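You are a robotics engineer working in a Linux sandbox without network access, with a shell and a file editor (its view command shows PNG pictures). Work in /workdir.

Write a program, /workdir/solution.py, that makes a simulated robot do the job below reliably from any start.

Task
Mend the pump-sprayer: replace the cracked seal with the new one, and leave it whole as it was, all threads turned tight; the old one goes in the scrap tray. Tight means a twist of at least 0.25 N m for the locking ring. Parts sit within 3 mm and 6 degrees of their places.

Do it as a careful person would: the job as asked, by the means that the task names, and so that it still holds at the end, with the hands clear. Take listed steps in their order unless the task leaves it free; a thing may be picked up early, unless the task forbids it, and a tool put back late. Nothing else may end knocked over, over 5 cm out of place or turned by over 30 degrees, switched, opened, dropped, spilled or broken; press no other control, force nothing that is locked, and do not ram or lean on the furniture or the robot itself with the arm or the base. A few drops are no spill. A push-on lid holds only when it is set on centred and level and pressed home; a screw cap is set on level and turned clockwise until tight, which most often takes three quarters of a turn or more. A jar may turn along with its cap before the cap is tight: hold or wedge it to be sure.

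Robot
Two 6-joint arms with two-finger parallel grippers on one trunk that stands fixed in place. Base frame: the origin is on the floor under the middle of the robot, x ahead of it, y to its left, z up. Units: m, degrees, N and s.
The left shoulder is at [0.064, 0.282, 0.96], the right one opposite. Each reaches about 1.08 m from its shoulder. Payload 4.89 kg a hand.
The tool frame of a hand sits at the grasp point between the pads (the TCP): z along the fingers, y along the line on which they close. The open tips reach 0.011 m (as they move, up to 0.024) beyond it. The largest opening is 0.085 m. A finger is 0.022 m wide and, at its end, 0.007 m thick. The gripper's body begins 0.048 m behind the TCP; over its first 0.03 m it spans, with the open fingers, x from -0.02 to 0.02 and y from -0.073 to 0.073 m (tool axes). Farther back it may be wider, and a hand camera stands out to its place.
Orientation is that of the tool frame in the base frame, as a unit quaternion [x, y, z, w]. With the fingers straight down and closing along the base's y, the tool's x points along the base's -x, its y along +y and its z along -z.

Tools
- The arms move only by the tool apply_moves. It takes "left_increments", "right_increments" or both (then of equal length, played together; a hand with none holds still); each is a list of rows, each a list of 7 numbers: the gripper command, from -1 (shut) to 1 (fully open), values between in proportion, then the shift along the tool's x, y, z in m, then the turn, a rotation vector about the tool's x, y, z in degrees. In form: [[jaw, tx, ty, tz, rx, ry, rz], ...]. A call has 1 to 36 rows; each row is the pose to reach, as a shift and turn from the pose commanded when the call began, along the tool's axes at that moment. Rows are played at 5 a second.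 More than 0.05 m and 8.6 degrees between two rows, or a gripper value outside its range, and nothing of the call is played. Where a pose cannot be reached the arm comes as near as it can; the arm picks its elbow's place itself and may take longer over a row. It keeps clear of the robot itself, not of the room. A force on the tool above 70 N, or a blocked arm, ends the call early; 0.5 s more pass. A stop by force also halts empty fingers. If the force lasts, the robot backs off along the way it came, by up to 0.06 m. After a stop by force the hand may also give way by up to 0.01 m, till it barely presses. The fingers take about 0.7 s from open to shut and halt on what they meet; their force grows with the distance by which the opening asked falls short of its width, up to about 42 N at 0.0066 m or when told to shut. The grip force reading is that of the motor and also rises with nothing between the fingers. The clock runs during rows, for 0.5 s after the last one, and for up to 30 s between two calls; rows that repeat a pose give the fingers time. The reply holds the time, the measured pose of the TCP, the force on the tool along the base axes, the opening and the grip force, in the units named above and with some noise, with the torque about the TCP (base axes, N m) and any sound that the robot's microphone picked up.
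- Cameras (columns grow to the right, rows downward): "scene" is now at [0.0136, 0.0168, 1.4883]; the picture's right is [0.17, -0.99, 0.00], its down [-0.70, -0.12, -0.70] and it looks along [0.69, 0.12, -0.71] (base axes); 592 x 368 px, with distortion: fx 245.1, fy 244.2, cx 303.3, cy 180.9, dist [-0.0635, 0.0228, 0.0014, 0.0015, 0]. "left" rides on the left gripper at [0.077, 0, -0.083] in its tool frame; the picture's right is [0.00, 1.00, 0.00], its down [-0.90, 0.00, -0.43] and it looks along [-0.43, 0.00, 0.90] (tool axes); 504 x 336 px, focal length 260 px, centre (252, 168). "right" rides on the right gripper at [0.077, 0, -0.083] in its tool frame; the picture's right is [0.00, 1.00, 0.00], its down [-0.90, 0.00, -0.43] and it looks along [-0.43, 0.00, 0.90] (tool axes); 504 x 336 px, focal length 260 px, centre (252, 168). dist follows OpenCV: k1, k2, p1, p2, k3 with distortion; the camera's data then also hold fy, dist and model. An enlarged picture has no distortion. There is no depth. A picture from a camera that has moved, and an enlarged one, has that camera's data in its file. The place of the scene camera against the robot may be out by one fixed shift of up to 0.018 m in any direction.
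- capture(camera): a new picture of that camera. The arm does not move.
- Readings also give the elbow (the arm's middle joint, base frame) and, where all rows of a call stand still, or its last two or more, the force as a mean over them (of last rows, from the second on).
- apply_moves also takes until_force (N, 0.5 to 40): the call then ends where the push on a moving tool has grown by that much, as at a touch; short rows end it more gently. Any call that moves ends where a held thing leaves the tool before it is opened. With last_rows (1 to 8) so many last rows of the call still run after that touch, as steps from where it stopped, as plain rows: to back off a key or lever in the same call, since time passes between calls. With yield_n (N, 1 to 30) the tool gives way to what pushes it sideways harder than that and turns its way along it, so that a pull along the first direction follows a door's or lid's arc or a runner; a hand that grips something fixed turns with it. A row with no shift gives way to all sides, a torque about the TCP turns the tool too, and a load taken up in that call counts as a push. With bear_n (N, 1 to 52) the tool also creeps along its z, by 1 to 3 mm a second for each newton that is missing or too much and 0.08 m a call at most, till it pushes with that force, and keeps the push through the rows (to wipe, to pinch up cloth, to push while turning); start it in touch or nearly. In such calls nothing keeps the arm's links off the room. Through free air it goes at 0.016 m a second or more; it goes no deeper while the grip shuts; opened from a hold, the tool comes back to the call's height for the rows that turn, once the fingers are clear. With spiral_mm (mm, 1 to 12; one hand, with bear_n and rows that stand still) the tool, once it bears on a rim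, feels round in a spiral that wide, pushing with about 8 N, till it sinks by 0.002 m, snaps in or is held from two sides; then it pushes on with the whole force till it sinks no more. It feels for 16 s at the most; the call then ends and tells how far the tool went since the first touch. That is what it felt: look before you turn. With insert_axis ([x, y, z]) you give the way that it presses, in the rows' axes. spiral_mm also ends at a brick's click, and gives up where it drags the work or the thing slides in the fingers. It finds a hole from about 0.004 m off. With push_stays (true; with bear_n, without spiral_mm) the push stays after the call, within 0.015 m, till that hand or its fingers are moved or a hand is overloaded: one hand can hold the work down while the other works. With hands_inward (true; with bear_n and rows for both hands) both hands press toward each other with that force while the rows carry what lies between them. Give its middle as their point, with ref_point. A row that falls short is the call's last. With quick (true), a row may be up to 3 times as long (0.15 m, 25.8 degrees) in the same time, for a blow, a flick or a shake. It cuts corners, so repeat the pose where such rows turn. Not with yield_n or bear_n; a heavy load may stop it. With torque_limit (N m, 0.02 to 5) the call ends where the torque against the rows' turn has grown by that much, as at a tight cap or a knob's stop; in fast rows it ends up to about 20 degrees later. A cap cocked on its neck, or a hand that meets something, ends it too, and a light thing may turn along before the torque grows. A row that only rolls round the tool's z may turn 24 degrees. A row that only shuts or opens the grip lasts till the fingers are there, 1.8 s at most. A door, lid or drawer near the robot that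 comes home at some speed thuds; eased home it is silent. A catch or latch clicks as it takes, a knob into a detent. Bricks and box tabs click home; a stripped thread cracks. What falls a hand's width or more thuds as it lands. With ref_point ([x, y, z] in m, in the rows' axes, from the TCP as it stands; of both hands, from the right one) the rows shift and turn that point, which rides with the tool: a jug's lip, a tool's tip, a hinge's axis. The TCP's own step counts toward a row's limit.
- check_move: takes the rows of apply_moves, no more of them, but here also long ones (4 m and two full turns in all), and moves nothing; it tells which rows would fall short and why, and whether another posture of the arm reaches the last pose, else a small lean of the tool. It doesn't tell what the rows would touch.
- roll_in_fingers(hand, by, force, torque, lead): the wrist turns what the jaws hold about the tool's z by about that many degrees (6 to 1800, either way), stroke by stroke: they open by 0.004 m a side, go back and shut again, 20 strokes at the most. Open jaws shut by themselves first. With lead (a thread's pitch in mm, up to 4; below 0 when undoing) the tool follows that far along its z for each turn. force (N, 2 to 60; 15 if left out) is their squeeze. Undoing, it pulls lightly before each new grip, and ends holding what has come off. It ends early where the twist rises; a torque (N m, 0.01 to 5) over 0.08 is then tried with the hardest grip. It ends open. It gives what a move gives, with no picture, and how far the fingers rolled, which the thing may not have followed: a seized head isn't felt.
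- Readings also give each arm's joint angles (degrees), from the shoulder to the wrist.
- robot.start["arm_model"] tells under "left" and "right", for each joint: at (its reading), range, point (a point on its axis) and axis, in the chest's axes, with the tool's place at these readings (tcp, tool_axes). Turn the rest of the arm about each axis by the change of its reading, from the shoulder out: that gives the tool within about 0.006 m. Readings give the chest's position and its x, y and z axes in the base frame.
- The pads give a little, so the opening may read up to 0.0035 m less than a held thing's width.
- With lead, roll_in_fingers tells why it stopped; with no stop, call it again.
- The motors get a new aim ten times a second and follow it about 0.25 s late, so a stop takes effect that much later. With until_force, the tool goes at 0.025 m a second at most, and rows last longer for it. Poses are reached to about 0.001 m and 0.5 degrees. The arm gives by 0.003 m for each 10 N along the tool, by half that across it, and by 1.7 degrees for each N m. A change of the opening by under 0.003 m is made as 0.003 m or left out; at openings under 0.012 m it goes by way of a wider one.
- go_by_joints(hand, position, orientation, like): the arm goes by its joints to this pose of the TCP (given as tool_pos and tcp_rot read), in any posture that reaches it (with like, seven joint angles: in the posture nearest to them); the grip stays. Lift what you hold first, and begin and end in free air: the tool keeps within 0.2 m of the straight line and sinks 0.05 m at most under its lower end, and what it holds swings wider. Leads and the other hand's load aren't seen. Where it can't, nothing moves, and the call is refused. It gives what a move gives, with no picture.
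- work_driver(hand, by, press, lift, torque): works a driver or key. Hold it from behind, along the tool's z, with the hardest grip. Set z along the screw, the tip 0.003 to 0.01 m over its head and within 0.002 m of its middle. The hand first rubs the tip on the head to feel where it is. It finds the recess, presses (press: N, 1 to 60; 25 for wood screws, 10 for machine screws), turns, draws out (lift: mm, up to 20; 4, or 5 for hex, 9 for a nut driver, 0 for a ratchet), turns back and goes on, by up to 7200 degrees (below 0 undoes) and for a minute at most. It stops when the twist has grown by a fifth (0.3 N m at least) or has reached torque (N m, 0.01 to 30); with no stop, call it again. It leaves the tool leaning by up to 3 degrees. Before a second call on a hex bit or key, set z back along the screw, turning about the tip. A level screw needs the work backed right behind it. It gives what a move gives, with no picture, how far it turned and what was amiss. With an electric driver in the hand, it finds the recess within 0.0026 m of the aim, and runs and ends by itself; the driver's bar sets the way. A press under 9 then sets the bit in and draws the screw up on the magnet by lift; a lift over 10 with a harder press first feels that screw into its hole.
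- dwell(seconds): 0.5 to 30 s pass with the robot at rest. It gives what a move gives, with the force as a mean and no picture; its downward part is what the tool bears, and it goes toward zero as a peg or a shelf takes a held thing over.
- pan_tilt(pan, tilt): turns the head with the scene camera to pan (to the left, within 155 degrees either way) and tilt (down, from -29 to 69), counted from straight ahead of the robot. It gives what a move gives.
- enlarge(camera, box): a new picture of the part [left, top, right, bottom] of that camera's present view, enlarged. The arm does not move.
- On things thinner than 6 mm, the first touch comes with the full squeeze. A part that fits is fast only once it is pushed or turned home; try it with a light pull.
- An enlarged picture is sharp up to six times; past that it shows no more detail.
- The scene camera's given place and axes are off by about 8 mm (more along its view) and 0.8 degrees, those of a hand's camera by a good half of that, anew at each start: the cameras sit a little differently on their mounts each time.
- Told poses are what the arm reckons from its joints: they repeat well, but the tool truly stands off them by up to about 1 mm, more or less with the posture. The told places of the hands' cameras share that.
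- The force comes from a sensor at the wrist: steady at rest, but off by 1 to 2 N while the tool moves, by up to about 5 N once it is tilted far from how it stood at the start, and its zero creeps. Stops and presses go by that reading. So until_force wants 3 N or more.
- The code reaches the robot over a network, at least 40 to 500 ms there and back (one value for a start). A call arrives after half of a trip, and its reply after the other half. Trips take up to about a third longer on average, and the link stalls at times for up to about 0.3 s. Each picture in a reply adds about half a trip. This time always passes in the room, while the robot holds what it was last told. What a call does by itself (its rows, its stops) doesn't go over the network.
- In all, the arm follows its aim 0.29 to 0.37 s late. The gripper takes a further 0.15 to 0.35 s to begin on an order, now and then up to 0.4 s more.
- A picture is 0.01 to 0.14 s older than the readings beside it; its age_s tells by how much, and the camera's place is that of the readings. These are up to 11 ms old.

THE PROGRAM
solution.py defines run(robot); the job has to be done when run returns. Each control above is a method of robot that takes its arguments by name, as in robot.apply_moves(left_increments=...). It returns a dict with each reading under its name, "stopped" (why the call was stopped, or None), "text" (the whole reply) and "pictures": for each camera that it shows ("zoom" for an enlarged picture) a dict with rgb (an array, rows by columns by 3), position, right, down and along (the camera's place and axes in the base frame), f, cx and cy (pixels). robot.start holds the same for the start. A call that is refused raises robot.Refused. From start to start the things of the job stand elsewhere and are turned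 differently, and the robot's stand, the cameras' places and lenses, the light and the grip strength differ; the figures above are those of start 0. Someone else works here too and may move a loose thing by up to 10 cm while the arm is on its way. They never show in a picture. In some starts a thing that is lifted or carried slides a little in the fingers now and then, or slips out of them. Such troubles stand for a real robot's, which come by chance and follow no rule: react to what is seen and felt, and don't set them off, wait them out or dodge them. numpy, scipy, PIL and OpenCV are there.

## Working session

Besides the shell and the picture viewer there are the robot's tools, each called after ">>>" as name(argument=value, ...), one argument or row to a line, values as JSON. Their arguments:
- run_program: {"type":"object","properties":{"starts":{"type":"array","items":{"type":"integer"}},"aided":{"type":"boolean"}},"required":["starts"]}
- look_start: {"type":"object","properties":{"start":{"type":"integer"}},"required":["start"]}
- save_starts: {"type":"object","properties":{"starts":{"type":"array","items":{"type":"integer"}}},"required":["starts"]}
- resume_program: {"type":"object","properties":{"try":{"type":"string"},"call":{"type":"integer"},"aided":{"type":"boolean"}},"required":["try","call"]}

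Start 0 reads:
clock: 0.0
left_tool_pos: [0.4744, 0.2988, 1.2629]
left_tcp_rot: [0.0, 1.0, 0.0, -0.001]
left_contact_force: [0.0, 0.0, 0.0]
left_ft_torque: [0.0, 0.0, 0.0]
left_gripper_width: 0.0851
left_finger_force: 0.0
left_joint angles: [-1.8, -8.3, 0.0, 79.7, 71.4, 90.0, -1.8]
left_elbow: [-0.001, 0.4109, 1.3809]
right_tool_pos: [0.3743, -0.1028, 1.2942]
right_tcp_rot: [0.0, 1.0, 0.0, 0.0]
right_contact_force: [0.0, 0.0, 0.0]
right_ft_torque: [0.0, 0.0, 0.0]
right_gripper_width: 0.0851
right_finger_force: 0.1
right_joint angles: [27.8, -4.7, 0.0, 71.8, 67.1, 90.0, 27.8]
right_elbow: [0.026, -0.4301, 1.384]
chest position: [-0.0001, 0.0001, 0.9601]
chest axes: [[1.0, 0.0, 0.0], [0.0, 1.0, 0.0], [0.0, 0.0, 1.0]]
head pan, tilt: [9.6, 45.4]
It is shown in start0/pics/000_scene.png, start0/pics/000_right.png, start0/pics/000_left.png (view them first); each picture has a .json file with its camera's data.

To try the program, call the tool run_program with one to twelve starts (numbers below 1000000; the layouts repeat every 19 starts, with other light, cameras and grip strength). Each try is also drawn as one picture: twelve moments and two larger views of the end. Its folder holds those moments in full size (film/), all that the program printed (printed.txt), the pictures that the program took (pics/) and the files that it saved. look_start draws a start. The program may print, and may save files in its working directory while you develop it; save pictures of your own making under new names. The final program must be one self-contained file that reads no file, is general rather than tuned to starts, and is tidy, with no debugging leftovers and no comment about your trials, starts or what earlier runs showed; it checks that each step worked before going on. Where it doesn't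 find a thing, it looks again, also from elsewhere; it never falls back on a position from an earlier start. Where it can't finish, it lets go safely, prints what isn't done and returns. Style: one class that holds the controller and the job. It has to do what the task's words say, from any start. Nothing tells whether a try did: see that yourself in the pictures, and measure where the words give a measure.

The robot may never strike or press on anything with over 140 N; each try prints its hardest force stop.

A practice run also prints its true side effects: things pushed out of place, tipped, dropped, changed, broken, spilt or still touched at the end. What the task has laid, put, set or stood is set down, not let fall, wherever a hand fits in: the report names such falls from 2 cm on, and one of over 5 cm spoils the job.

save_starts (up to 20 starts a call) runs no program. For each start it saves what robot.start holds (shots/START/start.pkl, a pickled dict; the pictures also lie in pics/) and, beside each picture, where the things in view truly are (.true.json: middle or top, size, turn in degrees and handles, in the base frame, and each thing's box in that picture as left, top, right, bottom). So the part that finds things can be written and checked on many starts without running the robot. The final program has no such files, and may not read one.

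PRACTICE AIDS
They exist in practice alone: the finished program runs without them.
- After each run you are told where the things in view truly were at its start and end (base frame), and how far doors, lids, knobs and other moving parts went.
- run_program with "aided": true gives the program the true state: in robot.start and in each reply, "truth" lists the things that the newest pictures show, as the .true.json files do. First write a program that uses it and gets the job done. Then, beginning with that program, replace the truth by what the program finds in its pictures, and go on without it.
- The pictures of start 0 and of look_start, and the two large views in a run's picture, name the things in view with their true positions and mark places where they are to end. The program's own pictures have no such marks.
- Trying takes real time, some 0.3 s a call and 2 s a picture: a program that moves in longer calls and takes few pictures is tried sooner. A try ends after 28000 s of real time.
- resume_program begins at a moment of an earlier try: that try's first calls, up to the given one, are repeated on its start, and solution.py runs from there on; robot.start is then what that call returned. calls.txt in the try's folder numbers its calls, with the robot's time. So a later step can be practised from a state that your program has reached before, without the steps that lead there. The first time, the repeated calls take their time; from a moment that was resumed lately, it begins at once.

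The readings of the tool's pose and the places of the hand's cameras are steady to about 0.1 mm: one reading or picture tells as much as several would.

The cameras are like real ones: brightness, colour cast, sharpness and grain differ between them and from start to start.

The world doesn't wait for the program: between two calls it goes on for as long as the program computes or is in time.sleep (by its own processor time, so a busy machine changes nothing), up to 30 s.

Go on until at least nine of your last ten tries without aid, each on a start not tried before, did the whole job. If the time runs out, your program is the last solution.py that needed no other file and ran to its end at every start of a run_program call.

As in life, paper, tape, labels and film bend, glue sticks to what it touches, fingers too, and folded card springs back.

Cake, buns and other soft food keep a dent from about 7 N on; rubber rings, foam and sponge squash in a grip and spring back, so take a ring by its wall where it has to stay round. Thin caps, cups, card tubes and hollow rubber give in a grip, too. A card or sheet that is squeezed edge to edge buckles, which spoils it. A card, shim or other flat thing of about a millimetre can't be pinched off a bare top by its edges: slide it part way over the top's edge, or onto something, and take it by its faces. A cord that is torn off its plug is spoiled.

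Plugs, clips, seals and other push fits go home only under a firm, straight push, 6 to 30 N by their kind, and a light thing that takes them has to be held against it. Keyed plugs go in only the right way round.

```bash
cd /workdir; ls -laR . | head -50; for f in start0/pics/*.json; do echo $f; cat $f; echo; done; nproc; free -g; python3 -V
```

```text
.:
total 16
drwxr-xr-x  4 agent agent 4096 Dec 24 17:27 .
drwxr-xr-x 22 root  root  4096 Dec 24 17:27 ..
drwxr-xr-x  2 agent agent 4096 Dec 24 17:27 pics
drwxr-xr-x  3 agent agent 4096 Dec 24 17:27 start0

./pics:
total 8
drwxr-xr-x 2 agent agent 4096 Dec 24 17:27 .
drwxr-xr-x 4 agent agent 4096 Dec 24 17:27 ..

./start0:
total 12
drwxr-xr-x 3 agent agent 4096 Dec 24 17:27 .
drwxr-xr-x 4 agent agent 4096 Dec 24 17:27 ..
drwxr-xr-x 2 agent agent 4096 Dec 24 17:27 pics

./start0/pics:
total 916
drwxr-xr-x 2 agent agent   4096 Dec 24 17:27 .
drwxr-xr-x 3 agent agent   4096 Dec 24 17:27 ..
-rw-r--r-- 1 agent agent    195 Jan  1  1970 000_left.json
-rw-r--r-- 1 agent agent 304561 Jan  1  1970 000_left.png
-rw-r--r-- 1 agent agent    195 Jan  1  1970 000_right.json
-rw-r--r-- 1 agent agent 254345 Jan  1  1970 000_right.png
-rw-r--r-- 1 agent agent    276 Jan  1  1970 000_scene.json
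-rw-r--r-- 1 agent agent 348836 Jan  1  1970 000_scene.png
start0/pics/000_left.json
{"position": [0.3982, 0.2989, 1.3462], "right": [-0.0008, 1.0, 0.0015], "down": [0.9035, 0.0001, 0.4287], "along": [0.4287, 0.0017, -0.9035], "f": 259.5, "cx": 252.0, "cy": 168.0, "age_s": 0.034}
start0/pics/000_right.json
{"position": [0.2976, -0.1028, 1.3787], "right": [-0.0006, 1.0, 0.001], "down": [0.9029, 0.0002, 0.4299], "along": [0.4299, 0.0012, -0.9029], "f": 259.5, "cx": 252.0, "cy": 168.0, "age_s": 0.032}
start0/pics/000_scene.json
{"position": [0.0136, 0.0168, 1.4883], "right": [0.1661, -0.9861, 0.0], "down": [-0.7019, -0.1182, -0.7024], "along": [0.6926, 0.1167, -0.7118], "f": 245.1, "cx": 303.3, "cy": 180.9, "fy": 244.2, "dist": [-0.0635, 0.0228, 0.0014, 0.0015, 0], "model": "radial", "age_s": 0.048}
2
               total        used        free      shared  buff/cache   available
Mem:               3           0           3           0           0           3
Swap:              0           0           0
Python 3.13.15
```

View /workdir/start0/pics/000_scene.png

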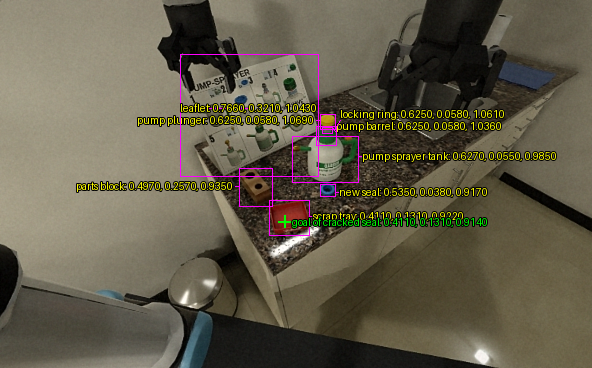

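View /workdir/start0/pics/000_right.png

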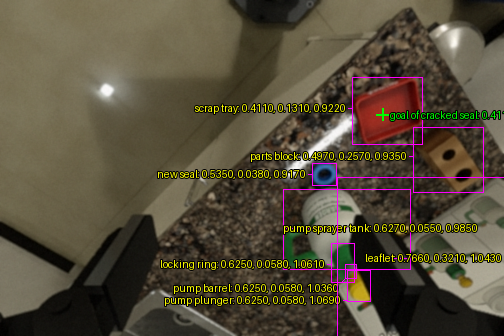

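View /workdir/start0/pics/000_left.png

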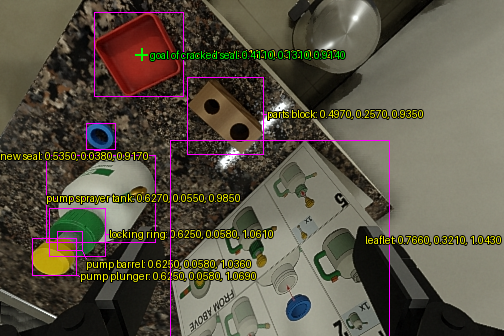

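>>> save_starts(
  starts=[0,1,2,3,4,5,6,7,8,9,10,11,12,13,14,15,16,17,18],
)

```text
shots/0: start.pkl, pics/000_scene.true.json, pics/000_right.true.json, pics/000_left.true.json
shots/1: start.pkl, pics/000_scene.true.json, pics/000_right.true.json, pics/000_left.true.json
shots/2: start.pkl, pics/000_scene.true.json, pics/000_right.true.json, pics/000_left.true.json
shots/3: start.pkl, pics/000_scene.true.json, pics/000_right.true.json, pics/000_left.true.json
shots/4: start.pkl, pics/000_scene.true.json, pics/000_right.true.json, pics/000_left.true.json
shots/5: start.pkl, pics/000_scene.true.json, pics/000_right.true.json, pics/000_left.true.json
shots/6: start.pkl, pics/000_scene.true.json, pics/000_right.true.json, pics/000_left.true.json
shots/7: start.pkl, pics/000_scene.true.json, pics/000_right.true.json, pics/000_left.true.json
shots/8: start.pkl, pics/000_scene.true.json, pics/000_right.true.json, pics/000_left.true.json
shots/9: start.pkl, pics/000_scene.true.json, pics/000_right.true.json, pics/000_left.true.json
shots/10: start.pkl, pics/000_scene.true.json, pics/000_right.true.json, pics/000_left.true.json
shots/11: start.pkl, pics/000_scene.true.json, pics/000_right.true.json, pics/000_left.true.json
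shots/12: start.pkl, pics/000_scene.true.json, pics/000_right.true.json, pics/000_left.true.json
shots/13: start.pkl, pics/000_scene.true.json, pics/000_right.true.json, pics/000_left.true.json
shots/14: start.pkl, pics/000_scene.true.json, pics/000_right.true.json, pics/000_left.true.json
shots/15: start.pkl, pics/000_scene.true.json, pics/000_right.true.json, pics/000_left.true.json
shots/16: start.pkl, pics/000_scene.true.json, pics/000_right.true.json, pics/000_left.true.json
shots/17: start.pkl, pics/000_scene.true.json, pics/000_right.true.json, pics/000_left.true.json
shots/18: start.pkl, pics/000_scene.true.json, pics/000_right.true.json, pics/000_left.true.json
```

```bash
cd /workdir; ls -R shots | head -30; for f in shots/0/pics/*.true.json; do echo $f; cat $f; echo; done; pip list 2>/dev/null
```

```text
shots:
0
1
10
11
12
13
14
15
16
17
18
2
3
4
5
6
7
8
9

shots/0:
pics
start.pkl

shots/0/pics:
000_left.json
000_left.png
000_left.true.json
000_right.json
shots/0/pics/000_left.true.json
{"time_s": 0.0, "things": [{"name": "pump sprayer tank", "centre": [0.627, 0.055, 0.985], "size": [0.222, 0.11, 0.15], "yaw": -60.0, "tilt": 0, "foot_top_z": [0.91, 1.06], "box": [46, 155, 155, 242]}, {"name": "new seal", "centre": [0.535, 0.038, 0.917], "size": [0.045, 0.045, 0.014], "yaw": 116.0, "tilt": 0, "foot_top_z": [0.91, 0.924], "box": [86, 123, 115, 149]}, {"name": "pump barrel", "centre": [0.625, 0.058, 1.036], "size": [0.043, 0.043, 0.104], "yaw": -60.0, "tilt": 0, "foot_top_z": [0.984, 1.088], "box": [57, 231, 82, 250]}, {"name": "pump plunger", "centre": [0.625, 0.058, 1.069], "size": [0.042, 0.042, 0.098], "yaw": -60.0, "tilt": 0, "foot_top_z": [1.02, 1.118], "box": [32, 238, 76, 275]}, {"name": "locking ring", "centre": [0.625, 0.058, 1.061], "size": [0.057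, 0.057, 0.03], "yaw": -60.0, "tilt": 0, "foot_top_z": [1.046, 1.076], "box": [49, 208, 105, 256]}, {"name": "scrap", "top": [0.411, 0.131, 0.914], "size": [0.094, 0.079], "yaw": -67.0}, {"name": "parts block", "centre": [0.497, 0.257, 0.935], "size": [0.048, 0.11, 0.05], "yaw": -45.0, "tilt": 0, "foot_top_z": [0.91, 0.96], "box": [187, 77, 263, 154]}, {"name": "scrap tray", "centre": [0.411, 0.131, 0.922], "size": [0.1, 0.085, 0.025], "yaw": -67.0, "tilt": 0, "foot_top_z": [0.91, 0.935], "box": [94, 12, 183, 96]}, {"name": "leaflet", "centre": [0.766, 0.321, 1.043], "size": [0.42, 0.193, 0.265], "yaw": -41.0, "tilt": 0, "foot_top_z": [0.91, 1.175], "box": [170, 140, 389, 336]}]}
shots/0/pics/000_right.true.json
{"time_s": 0.0, "things": [{"name": "pump sprayer tank", "centre": [0.627, 0.055, 0.985], "size": [0.222, 0.11, 0.15], "yaw": -60.0, "tilt": 0, "foot_top_z": [0.91, 1.06], "box": [283, 189, 410, 269]}, {"name": "new seal", "centre": [0.535, 0.038, 0.917], "size": [0.045, 0.045, 0.014], "yaw": 116.0, "tilt": 0, "foot_top_z": [0.91, 0.924], "box": [312, 163, 336, 185]}, {"name": "pump barrel", "centre": [0.625, 0.058, 1.036], "size": [0.043, 0.043, 0.104], "yaw": -60.0, "tilt": 0, "foot_top_z": [0.984, 1.088], "box": [345, 264, 356, 278]}, {"name": "pump plunger", "centre": [0.625, 0.058, 1.069], "size": [0.042, 0.042, 0.098], "yaw": -60.0, "tilt": 0, "foot_top_z": [1.02, 1.118], "box": [347, 270, 370, 301]}, {"name": "locking ring", "centre": [0.625, 0.058, 1.061], "size": [0.057, 0.057, 0.03], "yaw": -60.0, "tilt": 0, "foot_top_z": [1.046, 1.076], "box": [331, 243, 354, 282]}, {"name": "scrap", "top": [0.411, 0.131, 0.914], "size": [0.094, 0.079], "yaw": -67.0}, {"name": "parts block", "centre": [0.497, 0.257, 0.935], "size": [0.048, 0.11, 0.05], "yaw": -45.0, "tilt":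 0, "foot_top_z": [0.91, 0.96], "box": [413, 127, 483, 192]}, {"name": "scrap tray", "centre": [0.411, 0.131, 0.922], "size": [0.1, 0.085, 0.025], "yaw": -67.0, "tilt": 0, "foot_top_z": [0.91, 0.935], "box": [352, 77, 422, 144]}, {"name": "leaflet", "centre": [0.766, 0.321, 1.043], "size": [0.42, 0.193, 0.265], "yaw": -41.0, "tilt": 0, "foot_top_z": [0.91, 1.175], "box": [337, 177, 504, 336]}]}
shots/0/pics/000_scene.true.json
{"time_s": 0.0, "things": [{"name": "pump sprayer tank", "centre": [0.627, 0.055, 0.985], "size": [0.222, 0.11, 0.15], "yaw": -60.0, "tilt": 0, "foot_top_z": [0.91, 1.06], "box": [292, 136, 358, 182]}, {"name": "new seal", "centre": [0.535, 0.038, 0.917], "size": [0.045, 0.045, 0.014], "yaw": 116.0, "tilt": 0, "foot_top_z": [0.91, 0.924], "box": [320, 184, 335, 196]}, {"name": "pump barrel", "centre": [0.625, 0.058, 1.036], "size": [0.043, 0.043, 0.104], "yaw": -60.0, "tilt": 0, "foot_top_z": [0.984, 1.088], "box": [322, 127, 332, 133]}, {"name": "pump plunger", "centre": [0.625, 0.058, 1.069], "size": [0.042, 0.042, 0.098], "yaw": -60.0, "tilt": 0, "foot_top_z": [1.02, 1.118], "box": [320, 114, 335, 129]}, {"name": "locking ring", "centre": [0.625, 0.058, 1.061], "size": [0.057, 0.057, 0.03], "yaw": -60.0, "tilt": 0, "foot_top_z": [1.046, 1.076], "box": [316, 126, 336, 145]}, {"name": "scrap", "top": [0.411, 0.131, 0.914], "size": [0.094, 0.079], "yaw": -67.0}, {"name": "parts block", "centre": [0.497, 0.257, 0.935], "size": [0.048, 0.11, 0.05], "yaw": -45.0, "tilt": 0, "foot_top_z": [0.91, 0.96], "box": [239, 168, 272, 206]}, {"name": "scrap tray", "centre": [0.411, 0.131, 0.922], "size": [0.1, 0.085, 0.025], "yaw": -67.0, "tilt": 0, "foot_top_z": [0.91, 0.935], "box": [269, 200, 309, 235]}, {"name": "leaflet", "centre": [0.766, 0.321, 1.043], "size":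 [0.42, 0.193, 0.265], "yaw": -41.0, "tilt": 0, "foot_top_z": [0.91, 1.175], "box": [180, 54, 318, 176]}]}
```

```bash
cd /workdir; python3 -c "
import pickle, json, numpy as np
d=pickle.load(open('shots/0/start.pkl','rb'))
for k,v in d.items():
    if k=='pictures':
        for c,p in v.items(): print(c,{a:(b if a!='rgb' else b.shape) for a,b in p.items()})
    else: print(k,':',v)
import scipy, cv2, PIL; print(scipy.__version__, cv2.__version__, PIL.__version__, np.__version__)
for s in range(19):
    t={}
    for c in ['scene','left','right']:
        for x in json.load(open(f'shots/{s}/pics/000_{c}.true.json'))['things']: t[x['name']]=x
    d=pickle.load(open(f'shots/{s}/start.pkl','rb'))
    print('START',s, d['left_tool_pos'], d['right_tool_pos'], d.get('head pan, tilt'), d['chest position'])
    for n,x in t.items():
        print('   ',n,x.get('centre',x.get('top')),x['size'],x['yaw'],x.get('foot_top_z'))
"
python3 -c "import matplotlib; print(matplotlib.__version__)"; python3 -c "import torch"; python3 -c "import sklearn"
```

```text
stopped : None
text : clock: 0.0
left_tool_pos: [0.4744, 0.2988, 1.2629]
left_tcp_rot: [0.0, 1.0, 0.0, -0.001]
left_contact_force: [0.0, 0.0, 0.0]
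left_ft_torque: [0.0, 0.0, 0.0]
left_gripper_width: 0.0851
left_finger_force: 0.0
left_joint angles: [-1.8, -8.3, 0.0, 79.7, 71.4, 90.0, -1.8]
left_elbow: [-0.001, 0.4109, 1.3809]
right_tool_pos: [0.3743, -0.1028, 1.2942]
right_tcp_rot: [0.0, 1.0, 0.0, 0.0]
right_contact_force: [0.0, 0.0, 0.0]
right_ft_torque: [0.0, 0.0, 0.0]
right_gripper_width: 0.0851
right_finger_force: 0.1
right_joint angles: [27.8, -4.7, 0.0, 71.8, 67.1, 90.0, 27.8]
right_elbow: [0.026, -0.4301, 1.384]
chest position: [-0.0001, 0.0001, 0.9601]
chest axes: [[1.0, 0.0, 0.0], [0.0, 1.0, 0.0], [0.0, 0.0, 1.0]]
head pan, tilt: [9.6, 45.4]
clock : 0.0
left_tool_pos : [0.4744, 0.2988, 1.2629]
left_tcp_rot : [0.0, 1.0, 0.0, -0.001]
left_contact_force : [0.0, 0.0, 0.0]
left_ft_torque : [0.0, 0.0, 0.0]
left_gripper_width : 0.0851
left_finger_force : 0.0
left_joint angles : [-1.8, -8.3, 0.0, 79.7, 71.4, 90.0, -1.8]
left_elbow : [-0.001, 0.4109, 1.3809]
right_tool_pos : [0.3743, -0.1028, 1.2942]
right_tcp_rot : [0.0, 1.0, 0.0, 0.0]
right_contact_force : [0.0, 0.0, 0.0]
right_ft_torque : [0.0, 0.0, 0.0]
right_gripper_width : 0.0851
right_finger_force : 0.1
right_joint angles : [27.8, -4.7, 0.0, 71.8, 67.1, 90.0, 27.8]
right_elbow : [0.026, -0.4301, 1.384]
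chest position : [-0.0001, 0.0001, 0.9601]
chest axes : [[1.0, 0.0, 0.0], [0.0, 1.0, 0.0], [0.0, 0.0, 1.0]]
head pan, tilt : [9.6, 45.4]
scene {'position': array([0.0136, 0.0168, 1.4883]), 'right': array([ 0.1661, -0.9861,  0.    ]), 'down': array([-0.7019, -0.1182, -0.7024]), 'along': array([ 0.6926,  0.1167, -0.7118]), 'f': 245.1, 'cx': 303.3, 'cy': 180.9, 'fy': 244.2, 'dist': array([-0.0635,  0.0228,  0.0014,  0.0015,  0.    ]), 'model': 'radial', 'age_s': 0.048, 'rgb': (368, 592, 3)}
right {'position': array([ 0.2976, -0.1028,  1.3787]), 'right': array([-6.e-04,  1.e+00,  1.e-03]), 'down': array([9.029e-01, 2.000e-04, 4.299e-01]), 'along': array([ 0.4299,  0.0012, -0.9029]), 'f': 259.5, 'cx': 252.0, 'cy': 168.0, 'age_s': 0.032, 'rgb': (336, 504, 3)}
left {'position': array([0.3982, 0.2989, 1.3462]), 'right': array([-8.0e-04,  1.0e+00,  1.5e-03]), 'down': array([9.035e-01, 1.000e-04, 4.287e-01]), 'along': array([ 0.4287,  0.0017, -0.9035]), 'f': 259.5, 'cx': 252.0, 'cy': 168.0, 'age_s': 0.034, 'rgb': (336, 504, 3)}
arm_model : {'left': {'at': [-1.79, -8.26, 0.0, 79.73, 71.41, 90.0, -1.77], 'range': [[-170.0, 170.0], [-95.0, 112.0], [0.0, 0.0], [2.0, 164.0], [-66.0, 273.0], [-170.0, 170.0], [-175.0, 175.0]], 'point': [[0.06, 0.42, 0.0], [0.0643, 0.2821, 0.0], [0.0643, 0.2821, 0.0], [-0.0008, 0.4111, 0.4206], [0.3707, 0.4227, 0.5451], [0.3747, 0.2958, 0.5451], [0.4745, 0.2989, 0.445]], 'axis': [[0.0, 0.0, -1.0], [-0.0313, 0.9995, 0.0], [0.0, 0.0, 0.0], [-0.0313, 0.9995, 0.0], [0.0313, -0.9995, 0.0], [0.9995, 0.0313, -0.0011], [0.0011, 0.0, 1.0]], 'slides': [False, False, False, False, False, False, False], 'tcp': [0.4744, 0.2989, 0.303], 'tool_axes': [[-1.0, -0.0003, 0.0011], [-0.0003, 1.0, 0.0], [-0.0011, 0.0, -1.0]]}, 'right': {'at': [27.8, -4.72, 0.0, 71.79, 67.06, 90.02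, 27.8], 'range': [[-170.0, 170.0], [-95.0, 112.0], [0.0, 0.0], [2.0, 164.0], [-66.0, 273.0], [-170.0, 170.0], [-175.0, 175.0]], 'point': [[0.06, -0.42, 0.0], [-0.0044, -0.2979, 0.0], [-0.0044, -0.2979, 0.0], [0.0258, -0.4301, 0.4236], [0.3451, -0.2617, 0.5763], [0.2859, -0.1494, 0.5763], [0.3743, -0.1028, 0.4763]], 'axis': [[0.0, 0.0, 1.0], [-0.4664, 0.8846, 0.0], [0.0, 0.0, 0.0], [-0.4664, 0.8846, 0.0], [0.4664, -0.8846, 0.0], [-0.8846, -0.4664, 0.0002], [0.0, -0.0004, -1.0]], 'slides': [False, False, False, False, False, False, False], 'tcp': [0.3743, -0.1029, 0.3342], 'tool_axes': [[-1.0, 0.0001, 0.0], [0.0001, 1.0, -0.0004], [0.0, -0.0004, -1.0]]}}
1.16.1 4.12.0 12.3.0 2.3.5
START 0 [0.4744, 0.2988, 1.2629] [0.3743, -0.1028, 1.2942] [9.6, 45.4] [-0.0001, 0.0001, 0.9601]
    pump sprayer tank [0.627, 0.055, 0.985] [0.222, 0.11, 0.15] -60.0 [0.91, 1.06]
    new seal [0.535, 0.038, 0.917] [0.045, 0.045, 0.014] 116.0 [0.91, 0.924]
    pump barrel [0.625, 0.058, 1.036] [0.043, 0.043, 0.104] -60.0 [0.984, 1.088]
    pump plunger [0.625, 0.058, 1.069] [0.042, 0.042, 0.098] -60.0 [1.02, 1.118]
    locking ring [0.625, 0.058, 1.061] [0.057, 0.057, 0.03] -60.0 [1.046, 1.076]
    scrap [0.411, 0.131, 0.914] [0.094, 0.079] -67.0 None
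    parts block [0.497, 0.257, 0.935] [0.048, 0.11, 0.05] -45.0 [0.91, 0.96]
    scrap tray [0.411, 0.131, 0.922] [0.1, 0.085, 0.025] -67.0 [0.91, 0.935]
    leaflet [0.766, 0.321, 1.043] [0.42, 0.193, 0.265] -41.0 [0.91, 1.175]
START 1 [0.371, 0.1144, 1.2739] [0.3435, -0.1801, 1.3352] [1.2, 44.5] [0.0001, -0.0001, 0.9601]
    pump sprayer tank [0.679, -0.061, 0.985] [0.222, 0.11, 0.15] -70.0 [0.91, 1.06]
    new seal [0.557, -0.116, 0.917] [0.045, 0.045, 0.014] 121.0 [0.91, 0.924]
    pump barrel [0.678, -0.057, 1.036] [0.043, 0.043, 0.104] -70.0 [0.984, 1.088]
    pump plunger [0.678, -0.057, 1.069] [0.042, 0.042, 0.098] -70.0 [1.02, 1.118]
    locking ring [0.678, -0.057, 1.061] [0.057, 0.057, 0.03] -70.0 [1.046, 1.076]
    scrap [0.434, 0.041, 0.914] [0.094, 0.079] -69.0 None
    scrap tray [0.434, 0.041, 0.922] [0.1, 0.085, 0.025] -69.0 [0.91, 0.935]
    parts block [0.532, 0.151, 0.935] [0.048, 0.11, 0.05] -45.0 [0.91, 0.96]
START 2 [0.4488, 0.1535, 1.2347] [0.4488, -0.1531, 1.2339] [5.7, 44.2] [-0.0001, 0.0, 0.9599]
    pump sprayer tank [0.659, 0.006, 0.985] [0.222, 0.11, 0.15] 0.0 [0.91, 1.06]
    new seal [0.568, -0.039, 0.917] [0.045, 0.045, 0.014] 171.0 [0.91, 0.924]
    pump barrel [0.655, 0.006, 1.036] [0.043, 0.043, 0.104] 0.0 [0.984, 1.088]
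    pump plunger [0.655, 0.006, 1.069] [0.042, 0.042, 0.098] 0.0 [1.02, 1.118]
    locking ring [0.655, 0.006, 1.061] [0.057, 0.057, 0.03] 0.0 [1.046, 1.076]
    scrap [0.41, 0.115, 0.914] [0.094, 0.079] -56.0 None
    parts block [0.497, 0.257, 0.935] [0.048, 0.11, 0.05] -45.0 [0.91, 0.96]
    scrap tray [0.41, 0.115, 0.922] [0.1, 0.085, 0.025] -56.0 [0.91, 0.935]
    leaflet [0.787, 0.287, 1.043] [0.42, 0.193, 0.265] -39.0 [0.91, 1.175]
START 3 [0.3752, 0.1014, 1.2341] [0.4711, -0.3036, 1.2622] [4.5, 44.8] [-0.0, 0.0001, 0.9601]
    pump sprayer tank [0.624, -0.054, 0.985] [0.222, 0.11, 0.15] 14.0 [0.91, 1.06]
    new seal [0.649, -0.105, 0.92] [0.045, 0.045, 0.014] 150.0 [0.91, 0.93]
    pump barrel [0.621, -0.055, 1.036] [0.043, 0.043, 0.104] 14.0 [0.984, 1.088]
    pump plunger [0.62, -0.054, 1.069] [0.042, 0.042, 0.098] 17.0 [1.02, 1.118]
    locking ring [0.621, -0.055, 1.061] [0.057, 0.057, 0.03] 14.0 [1.046, 1.076]
    scrap [0.4, 0.054, 0.914] [0.094, 0.079] -28.0 None
    scrap tray [0.4, 0.054, 0.922] [0.1, 0.085, 0.025] -28.0 [0.91, 0.935]
    parts block [0.497, 0.186, 0.935] [0.048, 0.11, 0.05] -45.0 [0.91, 0.96]
START 4 [0.3676, 0.1223, 1.3209] [0.4301, -0.1999, 1.2758] [10.7, 36.6] [-0.0001, 0.0, 0.9601]
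    pump sprayer tank [0.731, -0.029, 0.985] [0.222, 0.11, 0.15] -24.0 [0.91, 1.06]
    new seal [0.703, -0.101, 0.917] [0.045, 0.045, 0.014] 157.0 [0.91, 0.924]
    pump barrel [0.728, -0.028, 1.036] [0.043, 0.043, 0.104] -24.0 [0.984, 1.088]
    pump plunger [0.728, -0.028, 1.069] [0.042, 0.042, 0.098] -24.0 [1.02, 1.118]
    locking ring [0.728, -0.028, 1.061] [0.057, 0.057, 0.03] -24.0 [1.046, 1.076]
    scrap [0.506, -0.071, 0.914] [0.094, 0.079] -48.0 None
    scrap tray [0.506, -0.071, 0.922] [0.1, 0.085, 0.025] -48.0 [0.91, 0.935]
    parts block [0.532, 0.151, 0.935] [0.048, 0.11, 0.05] -45.0 [0.91, 0.96]
START 5 [0.3857, 0.046, 1.2671] [0.3835, -0.279, 1.292] [-12.7, 45.0] [0.0001, 0.0, 0.96]
    pump sprayer tank [0.631, -0.161, 0.985] [0.222, 0.11, 0.15] -36.0 [0.91, 1.06]
    new seal [0.637, -0.216, 0.92] [0.045, 0.045, 0.014] 99.0 [0.911, 0.929]
    pump barrel [0.628, -0.159, 1.036] [0.043, 0.043, 0.104] -36.0 [0.984, 1.088]
    pump plunger [0.628, -0.158, 1.069] [0.042, 0.042, 0.098] -36.0 [1.02, 1.118]
    locking ring [0.628, -0.159, 1.061] [0.057, 0.057, 0.03] -36.0 [1.046, 1.076]
    scrap [0.408, -0.053, 0.914] [0.094, 0.079] -55.0 None
    parts block [0.497, 0.115, 0.935] [0.048, 0.11, 0.05] -45.0 [0.91, 0.96]
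    scrap tray [0.408, -0.053, 0.922] [0.1, 0.085, 0.025] -55.0 [0.91, 0.935]
START 6 [0.3659, 0.1287, 1.3168] [0.4429, -0.169, 1.256] [8.0, 50.0] [-0.0, -0.0, 0.9602]
    pump sprayer tank [0.695, -0.052, 0.985] [0.222, 0.11, 0.15] -4.0 [0.91, 1.06]
    new seal [0.63, -0.056, 0.919] [0.045, 0.045, 0.014] 127.0 [0.909, 0.929]
    pump barrel [0.692, -0.051, 1.036] [0.043, 0.043, 0.104] -4.0 [0.984, 1.088]
    pump plunger [0.691, -0.051, 1.069] [0.042, 0.042, 0.098] -4.0 [1.02, 1.118]
    locking ring [0.692, -0.051, 1.061] [0.057, 0.057, 0.03] -4.0 [1.046, 1.076]
    scrap [0.387, 0.073, 0.914] [0.094, 0.079] -10.0 None
    scrap tray [0.387, 0.073, 0.922] [0.1, 0.085, 0.025] -10.0 [0.91, 0.935]
    parts block [0.497, 0.186, 0.935] [0.048, 0.11, 0.05] -45.0 [0.91, 0.96]
START 7 [0.3385, 0.19, 1.3387] [0.5127, -0.2816, 1.2296] [9.0, 49.3] [-0.0001, 0.0, 0.9599]
    pump sprayer tank [0.601, 0.062, 0.986] [0.222, 0.11, 0.15] -6.0 [0.908, 1.064]
    new seal [0.536, 0.031, 0.917] [0.045, 0.045, 0.014] 132.0 [0.91, 0.925]
    pump barrel [0.598, 0.063, 1.037] [0.043, 0.043, 0.104] -6.0 [0.985, 1.09]
    pump plunger [0.6, 0.063, 1.07] [0.042, 0.042, 0.098] -5.0 [1.021, 1.12]
    locking ring [0.599, 0.063, 1.062] [0.057, 0.057, 0.03] -6.0 [1.046, 1.078]
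    scrap [0.329, 0.184, 0.914] [0.094, 0.079] -48.0 None
    parts block [0.426, 0.257, 0.935] [0.048, 0.11, 0.05] -45.0 [0.91, 0.96]
    scrap tray [0.329, 0.184, 0.922] [0.1, 0.085, 0.025] -48.0 [0.91, 0.935]
START 8 [0.3615, 0.1416, 1.3258] [0.3669, -0.1259, 1.2818] [-10.2, 44.3] [-0.0001, -0.0, 0.96]
    pump sprayer tank [0.602, 0.027, 0.985] [0.222, 0.11, 0.15] -43.0 [0.91, 1.06]
    new seal [0.59, -0.058, 0.917] [0.045, 0.045, 0.014] 157.0 [0.91, 0.924]
    pump barrel [0.599, 0.029, 1.036] [0.043, 0.043, 0.104] -43.0 [0.984, 1.088]
    pump plunger [0.599, 0.029, 1.069] [0.042, 0.042, 0.098] -43.0 [1.02, 1.118]
    locking ring [0.599, 0.029, 1.061] [0.057, 0.057, 0.03] -43.0 [1.046, 1.076]
    scrap [0.405, 0.014, 0.914] [0.094, 0.079] -44.0 None
    scrap tray [0.405, 0.014, 0.922] [0.1, 0.085, 0.025] -44.0 [0.91, 0.935]
    parts block [0.426, 0.257, 0.935] [0.048, 0.11, 0.05] -45.0 [0.91, 0.96]
START 9 [0.3746, 0.1011, 1.2719] [0.4523, -0.3308, 1.2703] [0.2, 47.7] [-0.0, 0.0002, 0.9599]
    pump sprayer tank [0.691, -0.178, 0.985] [0.222, 0.11, 0.15] -30.0 [0.91, 1.06]
    new seal [0.615, -0.136, 0.917] [0.045, 0.045, 0.014] 128.0 [0.91, 0.924]
    pump barrel [0.688, -0.176, 1.036] [0.043, 0.043, 0.104] -30.0 [0.984, 1.088]
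    pump plunger [0.688, -0.176, 1.069] [0.042, 0.042, 0.098] -30.0 [1.02, 1.118]
    locking ring [0.688, -0.176, 1.061] [0.057, 0.057, 0.03] -30.0 [1.046, 1.076]
    scrap [0.451, 0.02, 0.914] [0.094, 0.079] -47.0 None
    parts block [0.497, 0.186, 0.935] [0.048, 0.11, 0.05] -45.0 [0.91, 0.96]
    scrap tray [0.451, 0.02, 0.922] [0.1, 0.085, 0.025] -47.0 [0.91, 0.935]
START 10 [0.3689, 0.1204, 1.3153] [0.3555, -0.1548, 1.2949] [7.2, 39.7] [-0.0, -0.0, 0.9601]
    pump sprayer tank [0.689, 0.033, 0.985] [0.222, 0.11, 0.15] -41.0 [0.91, 1.06]
    new seal [0.624, -0.146, 0.917] [0.045, 0.045, 0.014] 137.0 [0.91, 0.924]
    pump barrel [0.686, 0.035, 1.036] [0.043, 0.043, 0.104] -41.0 [0.984, 1.088]
    pump plunger [0.686, 0.035, 1.069] [0.042, 0.042, 0.098] -41.0 [1.02, 1.118]
    locking ring [0.686, 0.035, 1.061] [0.057, 0.057, 0.03] -41.0 [1.046, 1.076]
    scrap [0.466, -0.027, 0.914] [0.094, 0.079] -65.0 None
    parts block [0.497, 0.186, 0.935] [0.048, 0.11, 0.05] -45.0 [0.91, 0.96]
    scrap tray [0.466, -0.027, 0.922] [0.1, 0.085, 0.025] -65.0 [0.91, 0.935]
START 11 [0.3286, 0.206, 1.3341] [0.3744, -0.1022, 1.2821] [5.1, 47.2] [0.0001, 0.0, 0.96]
    pump sprayer tank [0.514, 0.126, 0.985] [0.222, 0.11, 0.15] -48.0 [0.91, 1.06]
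    new seal [0.501, 0.038, 0.917] [0.045, 0.045, 0.014] 121.0 [0.91, 0.924]
    pump barrel [0.512, 0.128, 1.036] [0.043, 0.043, 0.104] -48.0 [0.984, 1.088]
    pump plunger [0.512, 0.128, 1.069] [0.042, 0.042, 0.098] -48.0 [1.02, 1.118]
    locking ring [0.512, 0.128, 1.061] [0.057, 0.057, 0.03] -48.0 [1.046, 1.076]
    scrap [0.332, 0.101, 0.914] [0.094, 0.079] -26.0 None
    parts block [0.426, 0.257, 0.935] [0.048, 0.11, 0.05] -45.0 [0.91, 0.96]
    scrap tray [0.332, 0.101, 0.922] [0.1, 0.085, 0.025] -26.0 [0.91, 0.935]
START 12 [0.3733, 0.1063, 1.2748] [0.344, -0.1808, 1.321] [-14.8, 38.5] [-0.0001, 0.0, 0.9601]
    pump sprayer tank [0.776, -0.062, 0.985] [0.222, 0.11, 0.15] -97.0 [0.91, 1.06]
    new seal [0.648, -0.076, 0.917] [0.045, 0.045, 0.014] 110.0 [0.91, 0.924]
    pump barrel [0.777, -0.059, 1.036] [0.043, 0.043, 0.104] -96.0 [0.984, 1.088]
    pump plunger [0.777, -0.059, 1.069] [0.042, 0.042, 0.098] -97.0 [1.02, 1.118]
    locking ring [0.777, -0.059, 1.061] [0.057, 0.057, 0.03] -97.0 [1.046, 1.076]
    scrap [0.524, 0.033, 0.914] [0.094, 0.079] -48.0 None
    scrap tray [0.524, 0.033, 0.922] [0.1, 0.085, 0.025] -48.0 [0.91, 0.935]
    parts block [0.568, 0.257, 0.935] [0.048, 0.11, 0.05] -45.0 [0.91, 0.96]
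START 13 [0.3754, 0.0999, 1.2336] [0.3909, -0.2689, 1.2879] [-4.9, 35.9] [0.0001, 0.0, 0.9599]
    pump sprayer tank [0.82, -0.142, 0.985] [0.222, 0.11, 0.15] -29.0 [0.91, 1.06]
    new seal [0.74, -0.132, 0.917] [0.045, 0.045, 0.014] 127.0 [0.91, 0.924]
    pump barrel [0.816, -0.14, 1.036] [0.043, 0.043, 0.104] -29.0 [0.984, 1.088]
    pump plunger [0.816, -0.14, 1.069] [0.042, 0.042, 0.098] -29.0 [1.02, 1.118]
    locking ring [0.816, -0.14, 1.061] [0.057, 0.057, 0.03] -29.0 [1.046, 1.076]
    scrap [0.652, 0.066, 0.914] [0.094, 0.079] -44.0 None
    parts block [0.603, 0.151, 0.935] [0.048, 0.11, 0.05] -45.0 [0.91, 0.96]
    scrap tray [0.652, 0.066, 0.922] [0.1, 0.085, 0.025] -44.0 [0.91, 0.935]
START 14 [0.364, 0.1357, 1.3187] [0.3598, -0.1445, 1.3187] [7.6, 40.6] [0.0002, 0.0001, 0.9601]
    pump sprayer tank [0.575, -0.014, 0.985] [0.222, 0.11, 0.15] -99.0 [0.91, 1.06]
    new seal [0.444, -0.168, 0.917] [0.045, 0.045, 0.014] 112.0 [0.91, 0.924]
    pump barrel [0.576, -0.01, 1.036] [0.043, 0.043, 0.104] -98.0 [0.984, 1.088]
    pump plunger [0.576, -0.01, 1.069] [0.042, 0.042, 0.098] -99.0 [1.02, 1.118]
    locking ring [0.576, -0.01, 1.061] [0.057, 0.057, 0.03] -99.0 [1.046, 1.076]
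    scrap [0.454, 0.216, 0.914] [0.094, 0.079] -106.0 None
    scrap tray [0.454, 0.216, 0.922] [0.1, 0.085, 0.025] -106.0 [0.91, 0.935]
START 15 [0.4442, 0.1666, 1.2342] [0.3689, -0.1214, 1.269] [5.1, 47.6] [0.0, 0.0, 0.9602]
    pump sprayer tank [0.691, 0.024, 0.985] [0.222, 0.11, 0.15] 10.0 [0.91, 1.06]
    new seal [0.703, -0.077, 0.917] [0.045, 0.045, 0.014] 143.0 [0.91, 0.924]
    pump barrel [0.687, 0.023, 1.036] [0.043, 0.043, 0.104] 10.0 [0.984, 1.088]
    pump plunger [0.687, 0.023, 1.069] [0.042, 0.042, 0.098] 10.0 [1.02, 1.118]
    locking ring [0.687, 0.023, 1.061] [0.057, 0.057, 0.03] 10.0 [1.046, 1.076]
    scrap [0.448, 0.046, 0.914] [0.094, 0.079] -44.0 None
    parts block [0.568, 0.186, 0.935] [0.048, 0.11, 0.05] -45.0 [0.91, 0.96]
    scrap tray [0.448, 0.046, 0.922] [0.1, 0.085, 0.025] -44.0 [0.91, 0.935]
START 16 [0.4554, 0.1329, 1.2342] [0.3258, -0.2104, 1.3387] [3.7, 52.3] [-0.0002, 0.0001, 0.96]
    pump sprayer tank [0.401, -0.058, 0.985] [0.222, 0.11, 0.15] -53.0 [0.91, 1.06]
    new seal [0.298, -0.131, 0.917] [0.045, 0.045, 0.014] 95.0 [0.91, 0.924]
    pump barrel [0.399, -0.055, 1.036] [0.043, 0.043, 0.104] -53.0 [0.984, 1.088]
    pump plunger [0.399, -0.055, 1.069] [0.042, 0.042, 0.098] -53.0 [1.02, 1.118]
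    locking ring [0.399, -0.055, 1.061] [0.057, 0.057, 0.03] -53.0 [1.046, 1.076]
    scrap [0.296, 0.169, 0.914] [0.094, 0.079] -100.0 None
    parts block [0.483, 0.18, 0.935] [0.048, 0.11, 0.05] -90.0 [0.91, 0.96]
    scrap tray [0.296, 0.169, 0.922] [0.1, 0.085, 0.025] -100.0 [0.91, 0.935]
    leaflet [0.699, -0.102, 1.043] [0.42, 0.193, 0.265] -82.0 [0.91, 1.175]
START 17 [0.3808, 0.0757, 1.2758] [0.3144, -0.2285, 1.3496] [-4.4, 44.6] [-0.0001, 0.0002, 0.9601]
    pump sprayer tank [0.646, -0.129, 0.985] [0.222, 0.11, 0.15] -10.0 [0.91, 1.06]
    new seal [0.59, -0.135, 0.92] [0.045, 0.045, 0.014] 149.0 [0.908, 0.932]
    pump barrel [0.642, -0.129, 1.036] [0.043, 0.043, 0.104] -10.0 [0.984, 1.088]
    pump plunger [0.643, -0.129, 1.069] [0.042, 0.042, 0.098] -10.0 [1.02, 1.118]
    locking ring [0.642, -0.129, 1.061] [0.057, 0.057, 0.03] -10.0 [1.046, 1.076]
    scrap [0.389, 0.066, 0.914] [0.094, 0.079] -62.0 None
    scrap tray [0.389, 0.066, 0.922] [0.1, 0.085, 0.025] -62.0 [0.91, 0.935]
    parts block [0.462, 0.221, 0.935] [0.048, 0.11, 0.05] -45.0 [0.91, 0.96]
START 18 [0.3687, 0.1218, 1.3123] [0.3448, -0.1785, 1.3132] [15.1, 45.3] [-0.0001, 0.0002, 0.96]
    pump sprayer tank [0.669, -0.018, 0.985] [0.222, 0.11, 0.15] -79.0 [0.91, 1.06]
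    new seal [0.53, -0.143, 0.917] [0.045, 0.045, 0.014] 132.0 [0.91, 0.924]
    pump barrel [0.668, -0.014, 1.036] [0.043, 0.043, 0.104] -79.0 [0.984, 1.088]
    pump plunger [0.668, -0.014, 1.069] [0.042, 0.042, 0.098] -79.0 [1.02, 1.118]
    locking ring [0.668, -0.014, 1.061] [0.057, 0.057, 0.03] -79.0 [1.046, 1.076]
    scrap [0.358, 0.098, 0.914] [0.094, 0.079] -20.0 None
    scrap tray [0.358, 0.098, 0.922] [0.1, 0.085, 0.025] -20.0 [0.91, 0.935]
    parts block [0.462, 0.221, 0.935] [0.048, 0.11, 0.05] -45.0 [0.91, 0.96]Traceback (most recent call last):
  File "<string>", line 1, in <module>
    import matplotlib; print(matplotlib.__version__)
    ^^^^^^^^^^^^^^^^^
ModuleNotFoundError: No module named 'matplotlib'
Traceback (most recent call last):
  File "<string>", line 1, in <module>
    import torch
ModuleNotFoundError: No module named 'torch'
Traceback (most recent call last):
  File "<string>", line 1, in <module>
    import sklearn
ModuleNotFoundError: No module named 'sklearn'
```

```bash
cd /workdir; mkdir -p tmp; python3 -c "
import cv2, numpy as np
ims=[cv2.imread(f'shots/{s}/pics/000_scene.png') for s in range(19)]
ims.append(np.zeros_like(ims[0]))
for k in range(0,20,10):
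  pass
def sheet(ims,cols):
    while len(ims)%cols: ims.append(np.zeros_like(ims[0]))
    return np.vstack([np.hstack(ims[i:i+cols]) for i in range(0,len(ims),cols)])
cv2.imwrite('tmp/sceneA.png',sheet(ims[:9],3))
cv2.imwrite('tmp/sceneB.png',sheet(ims[9:19],3))
"
```

```text
(no output)
```

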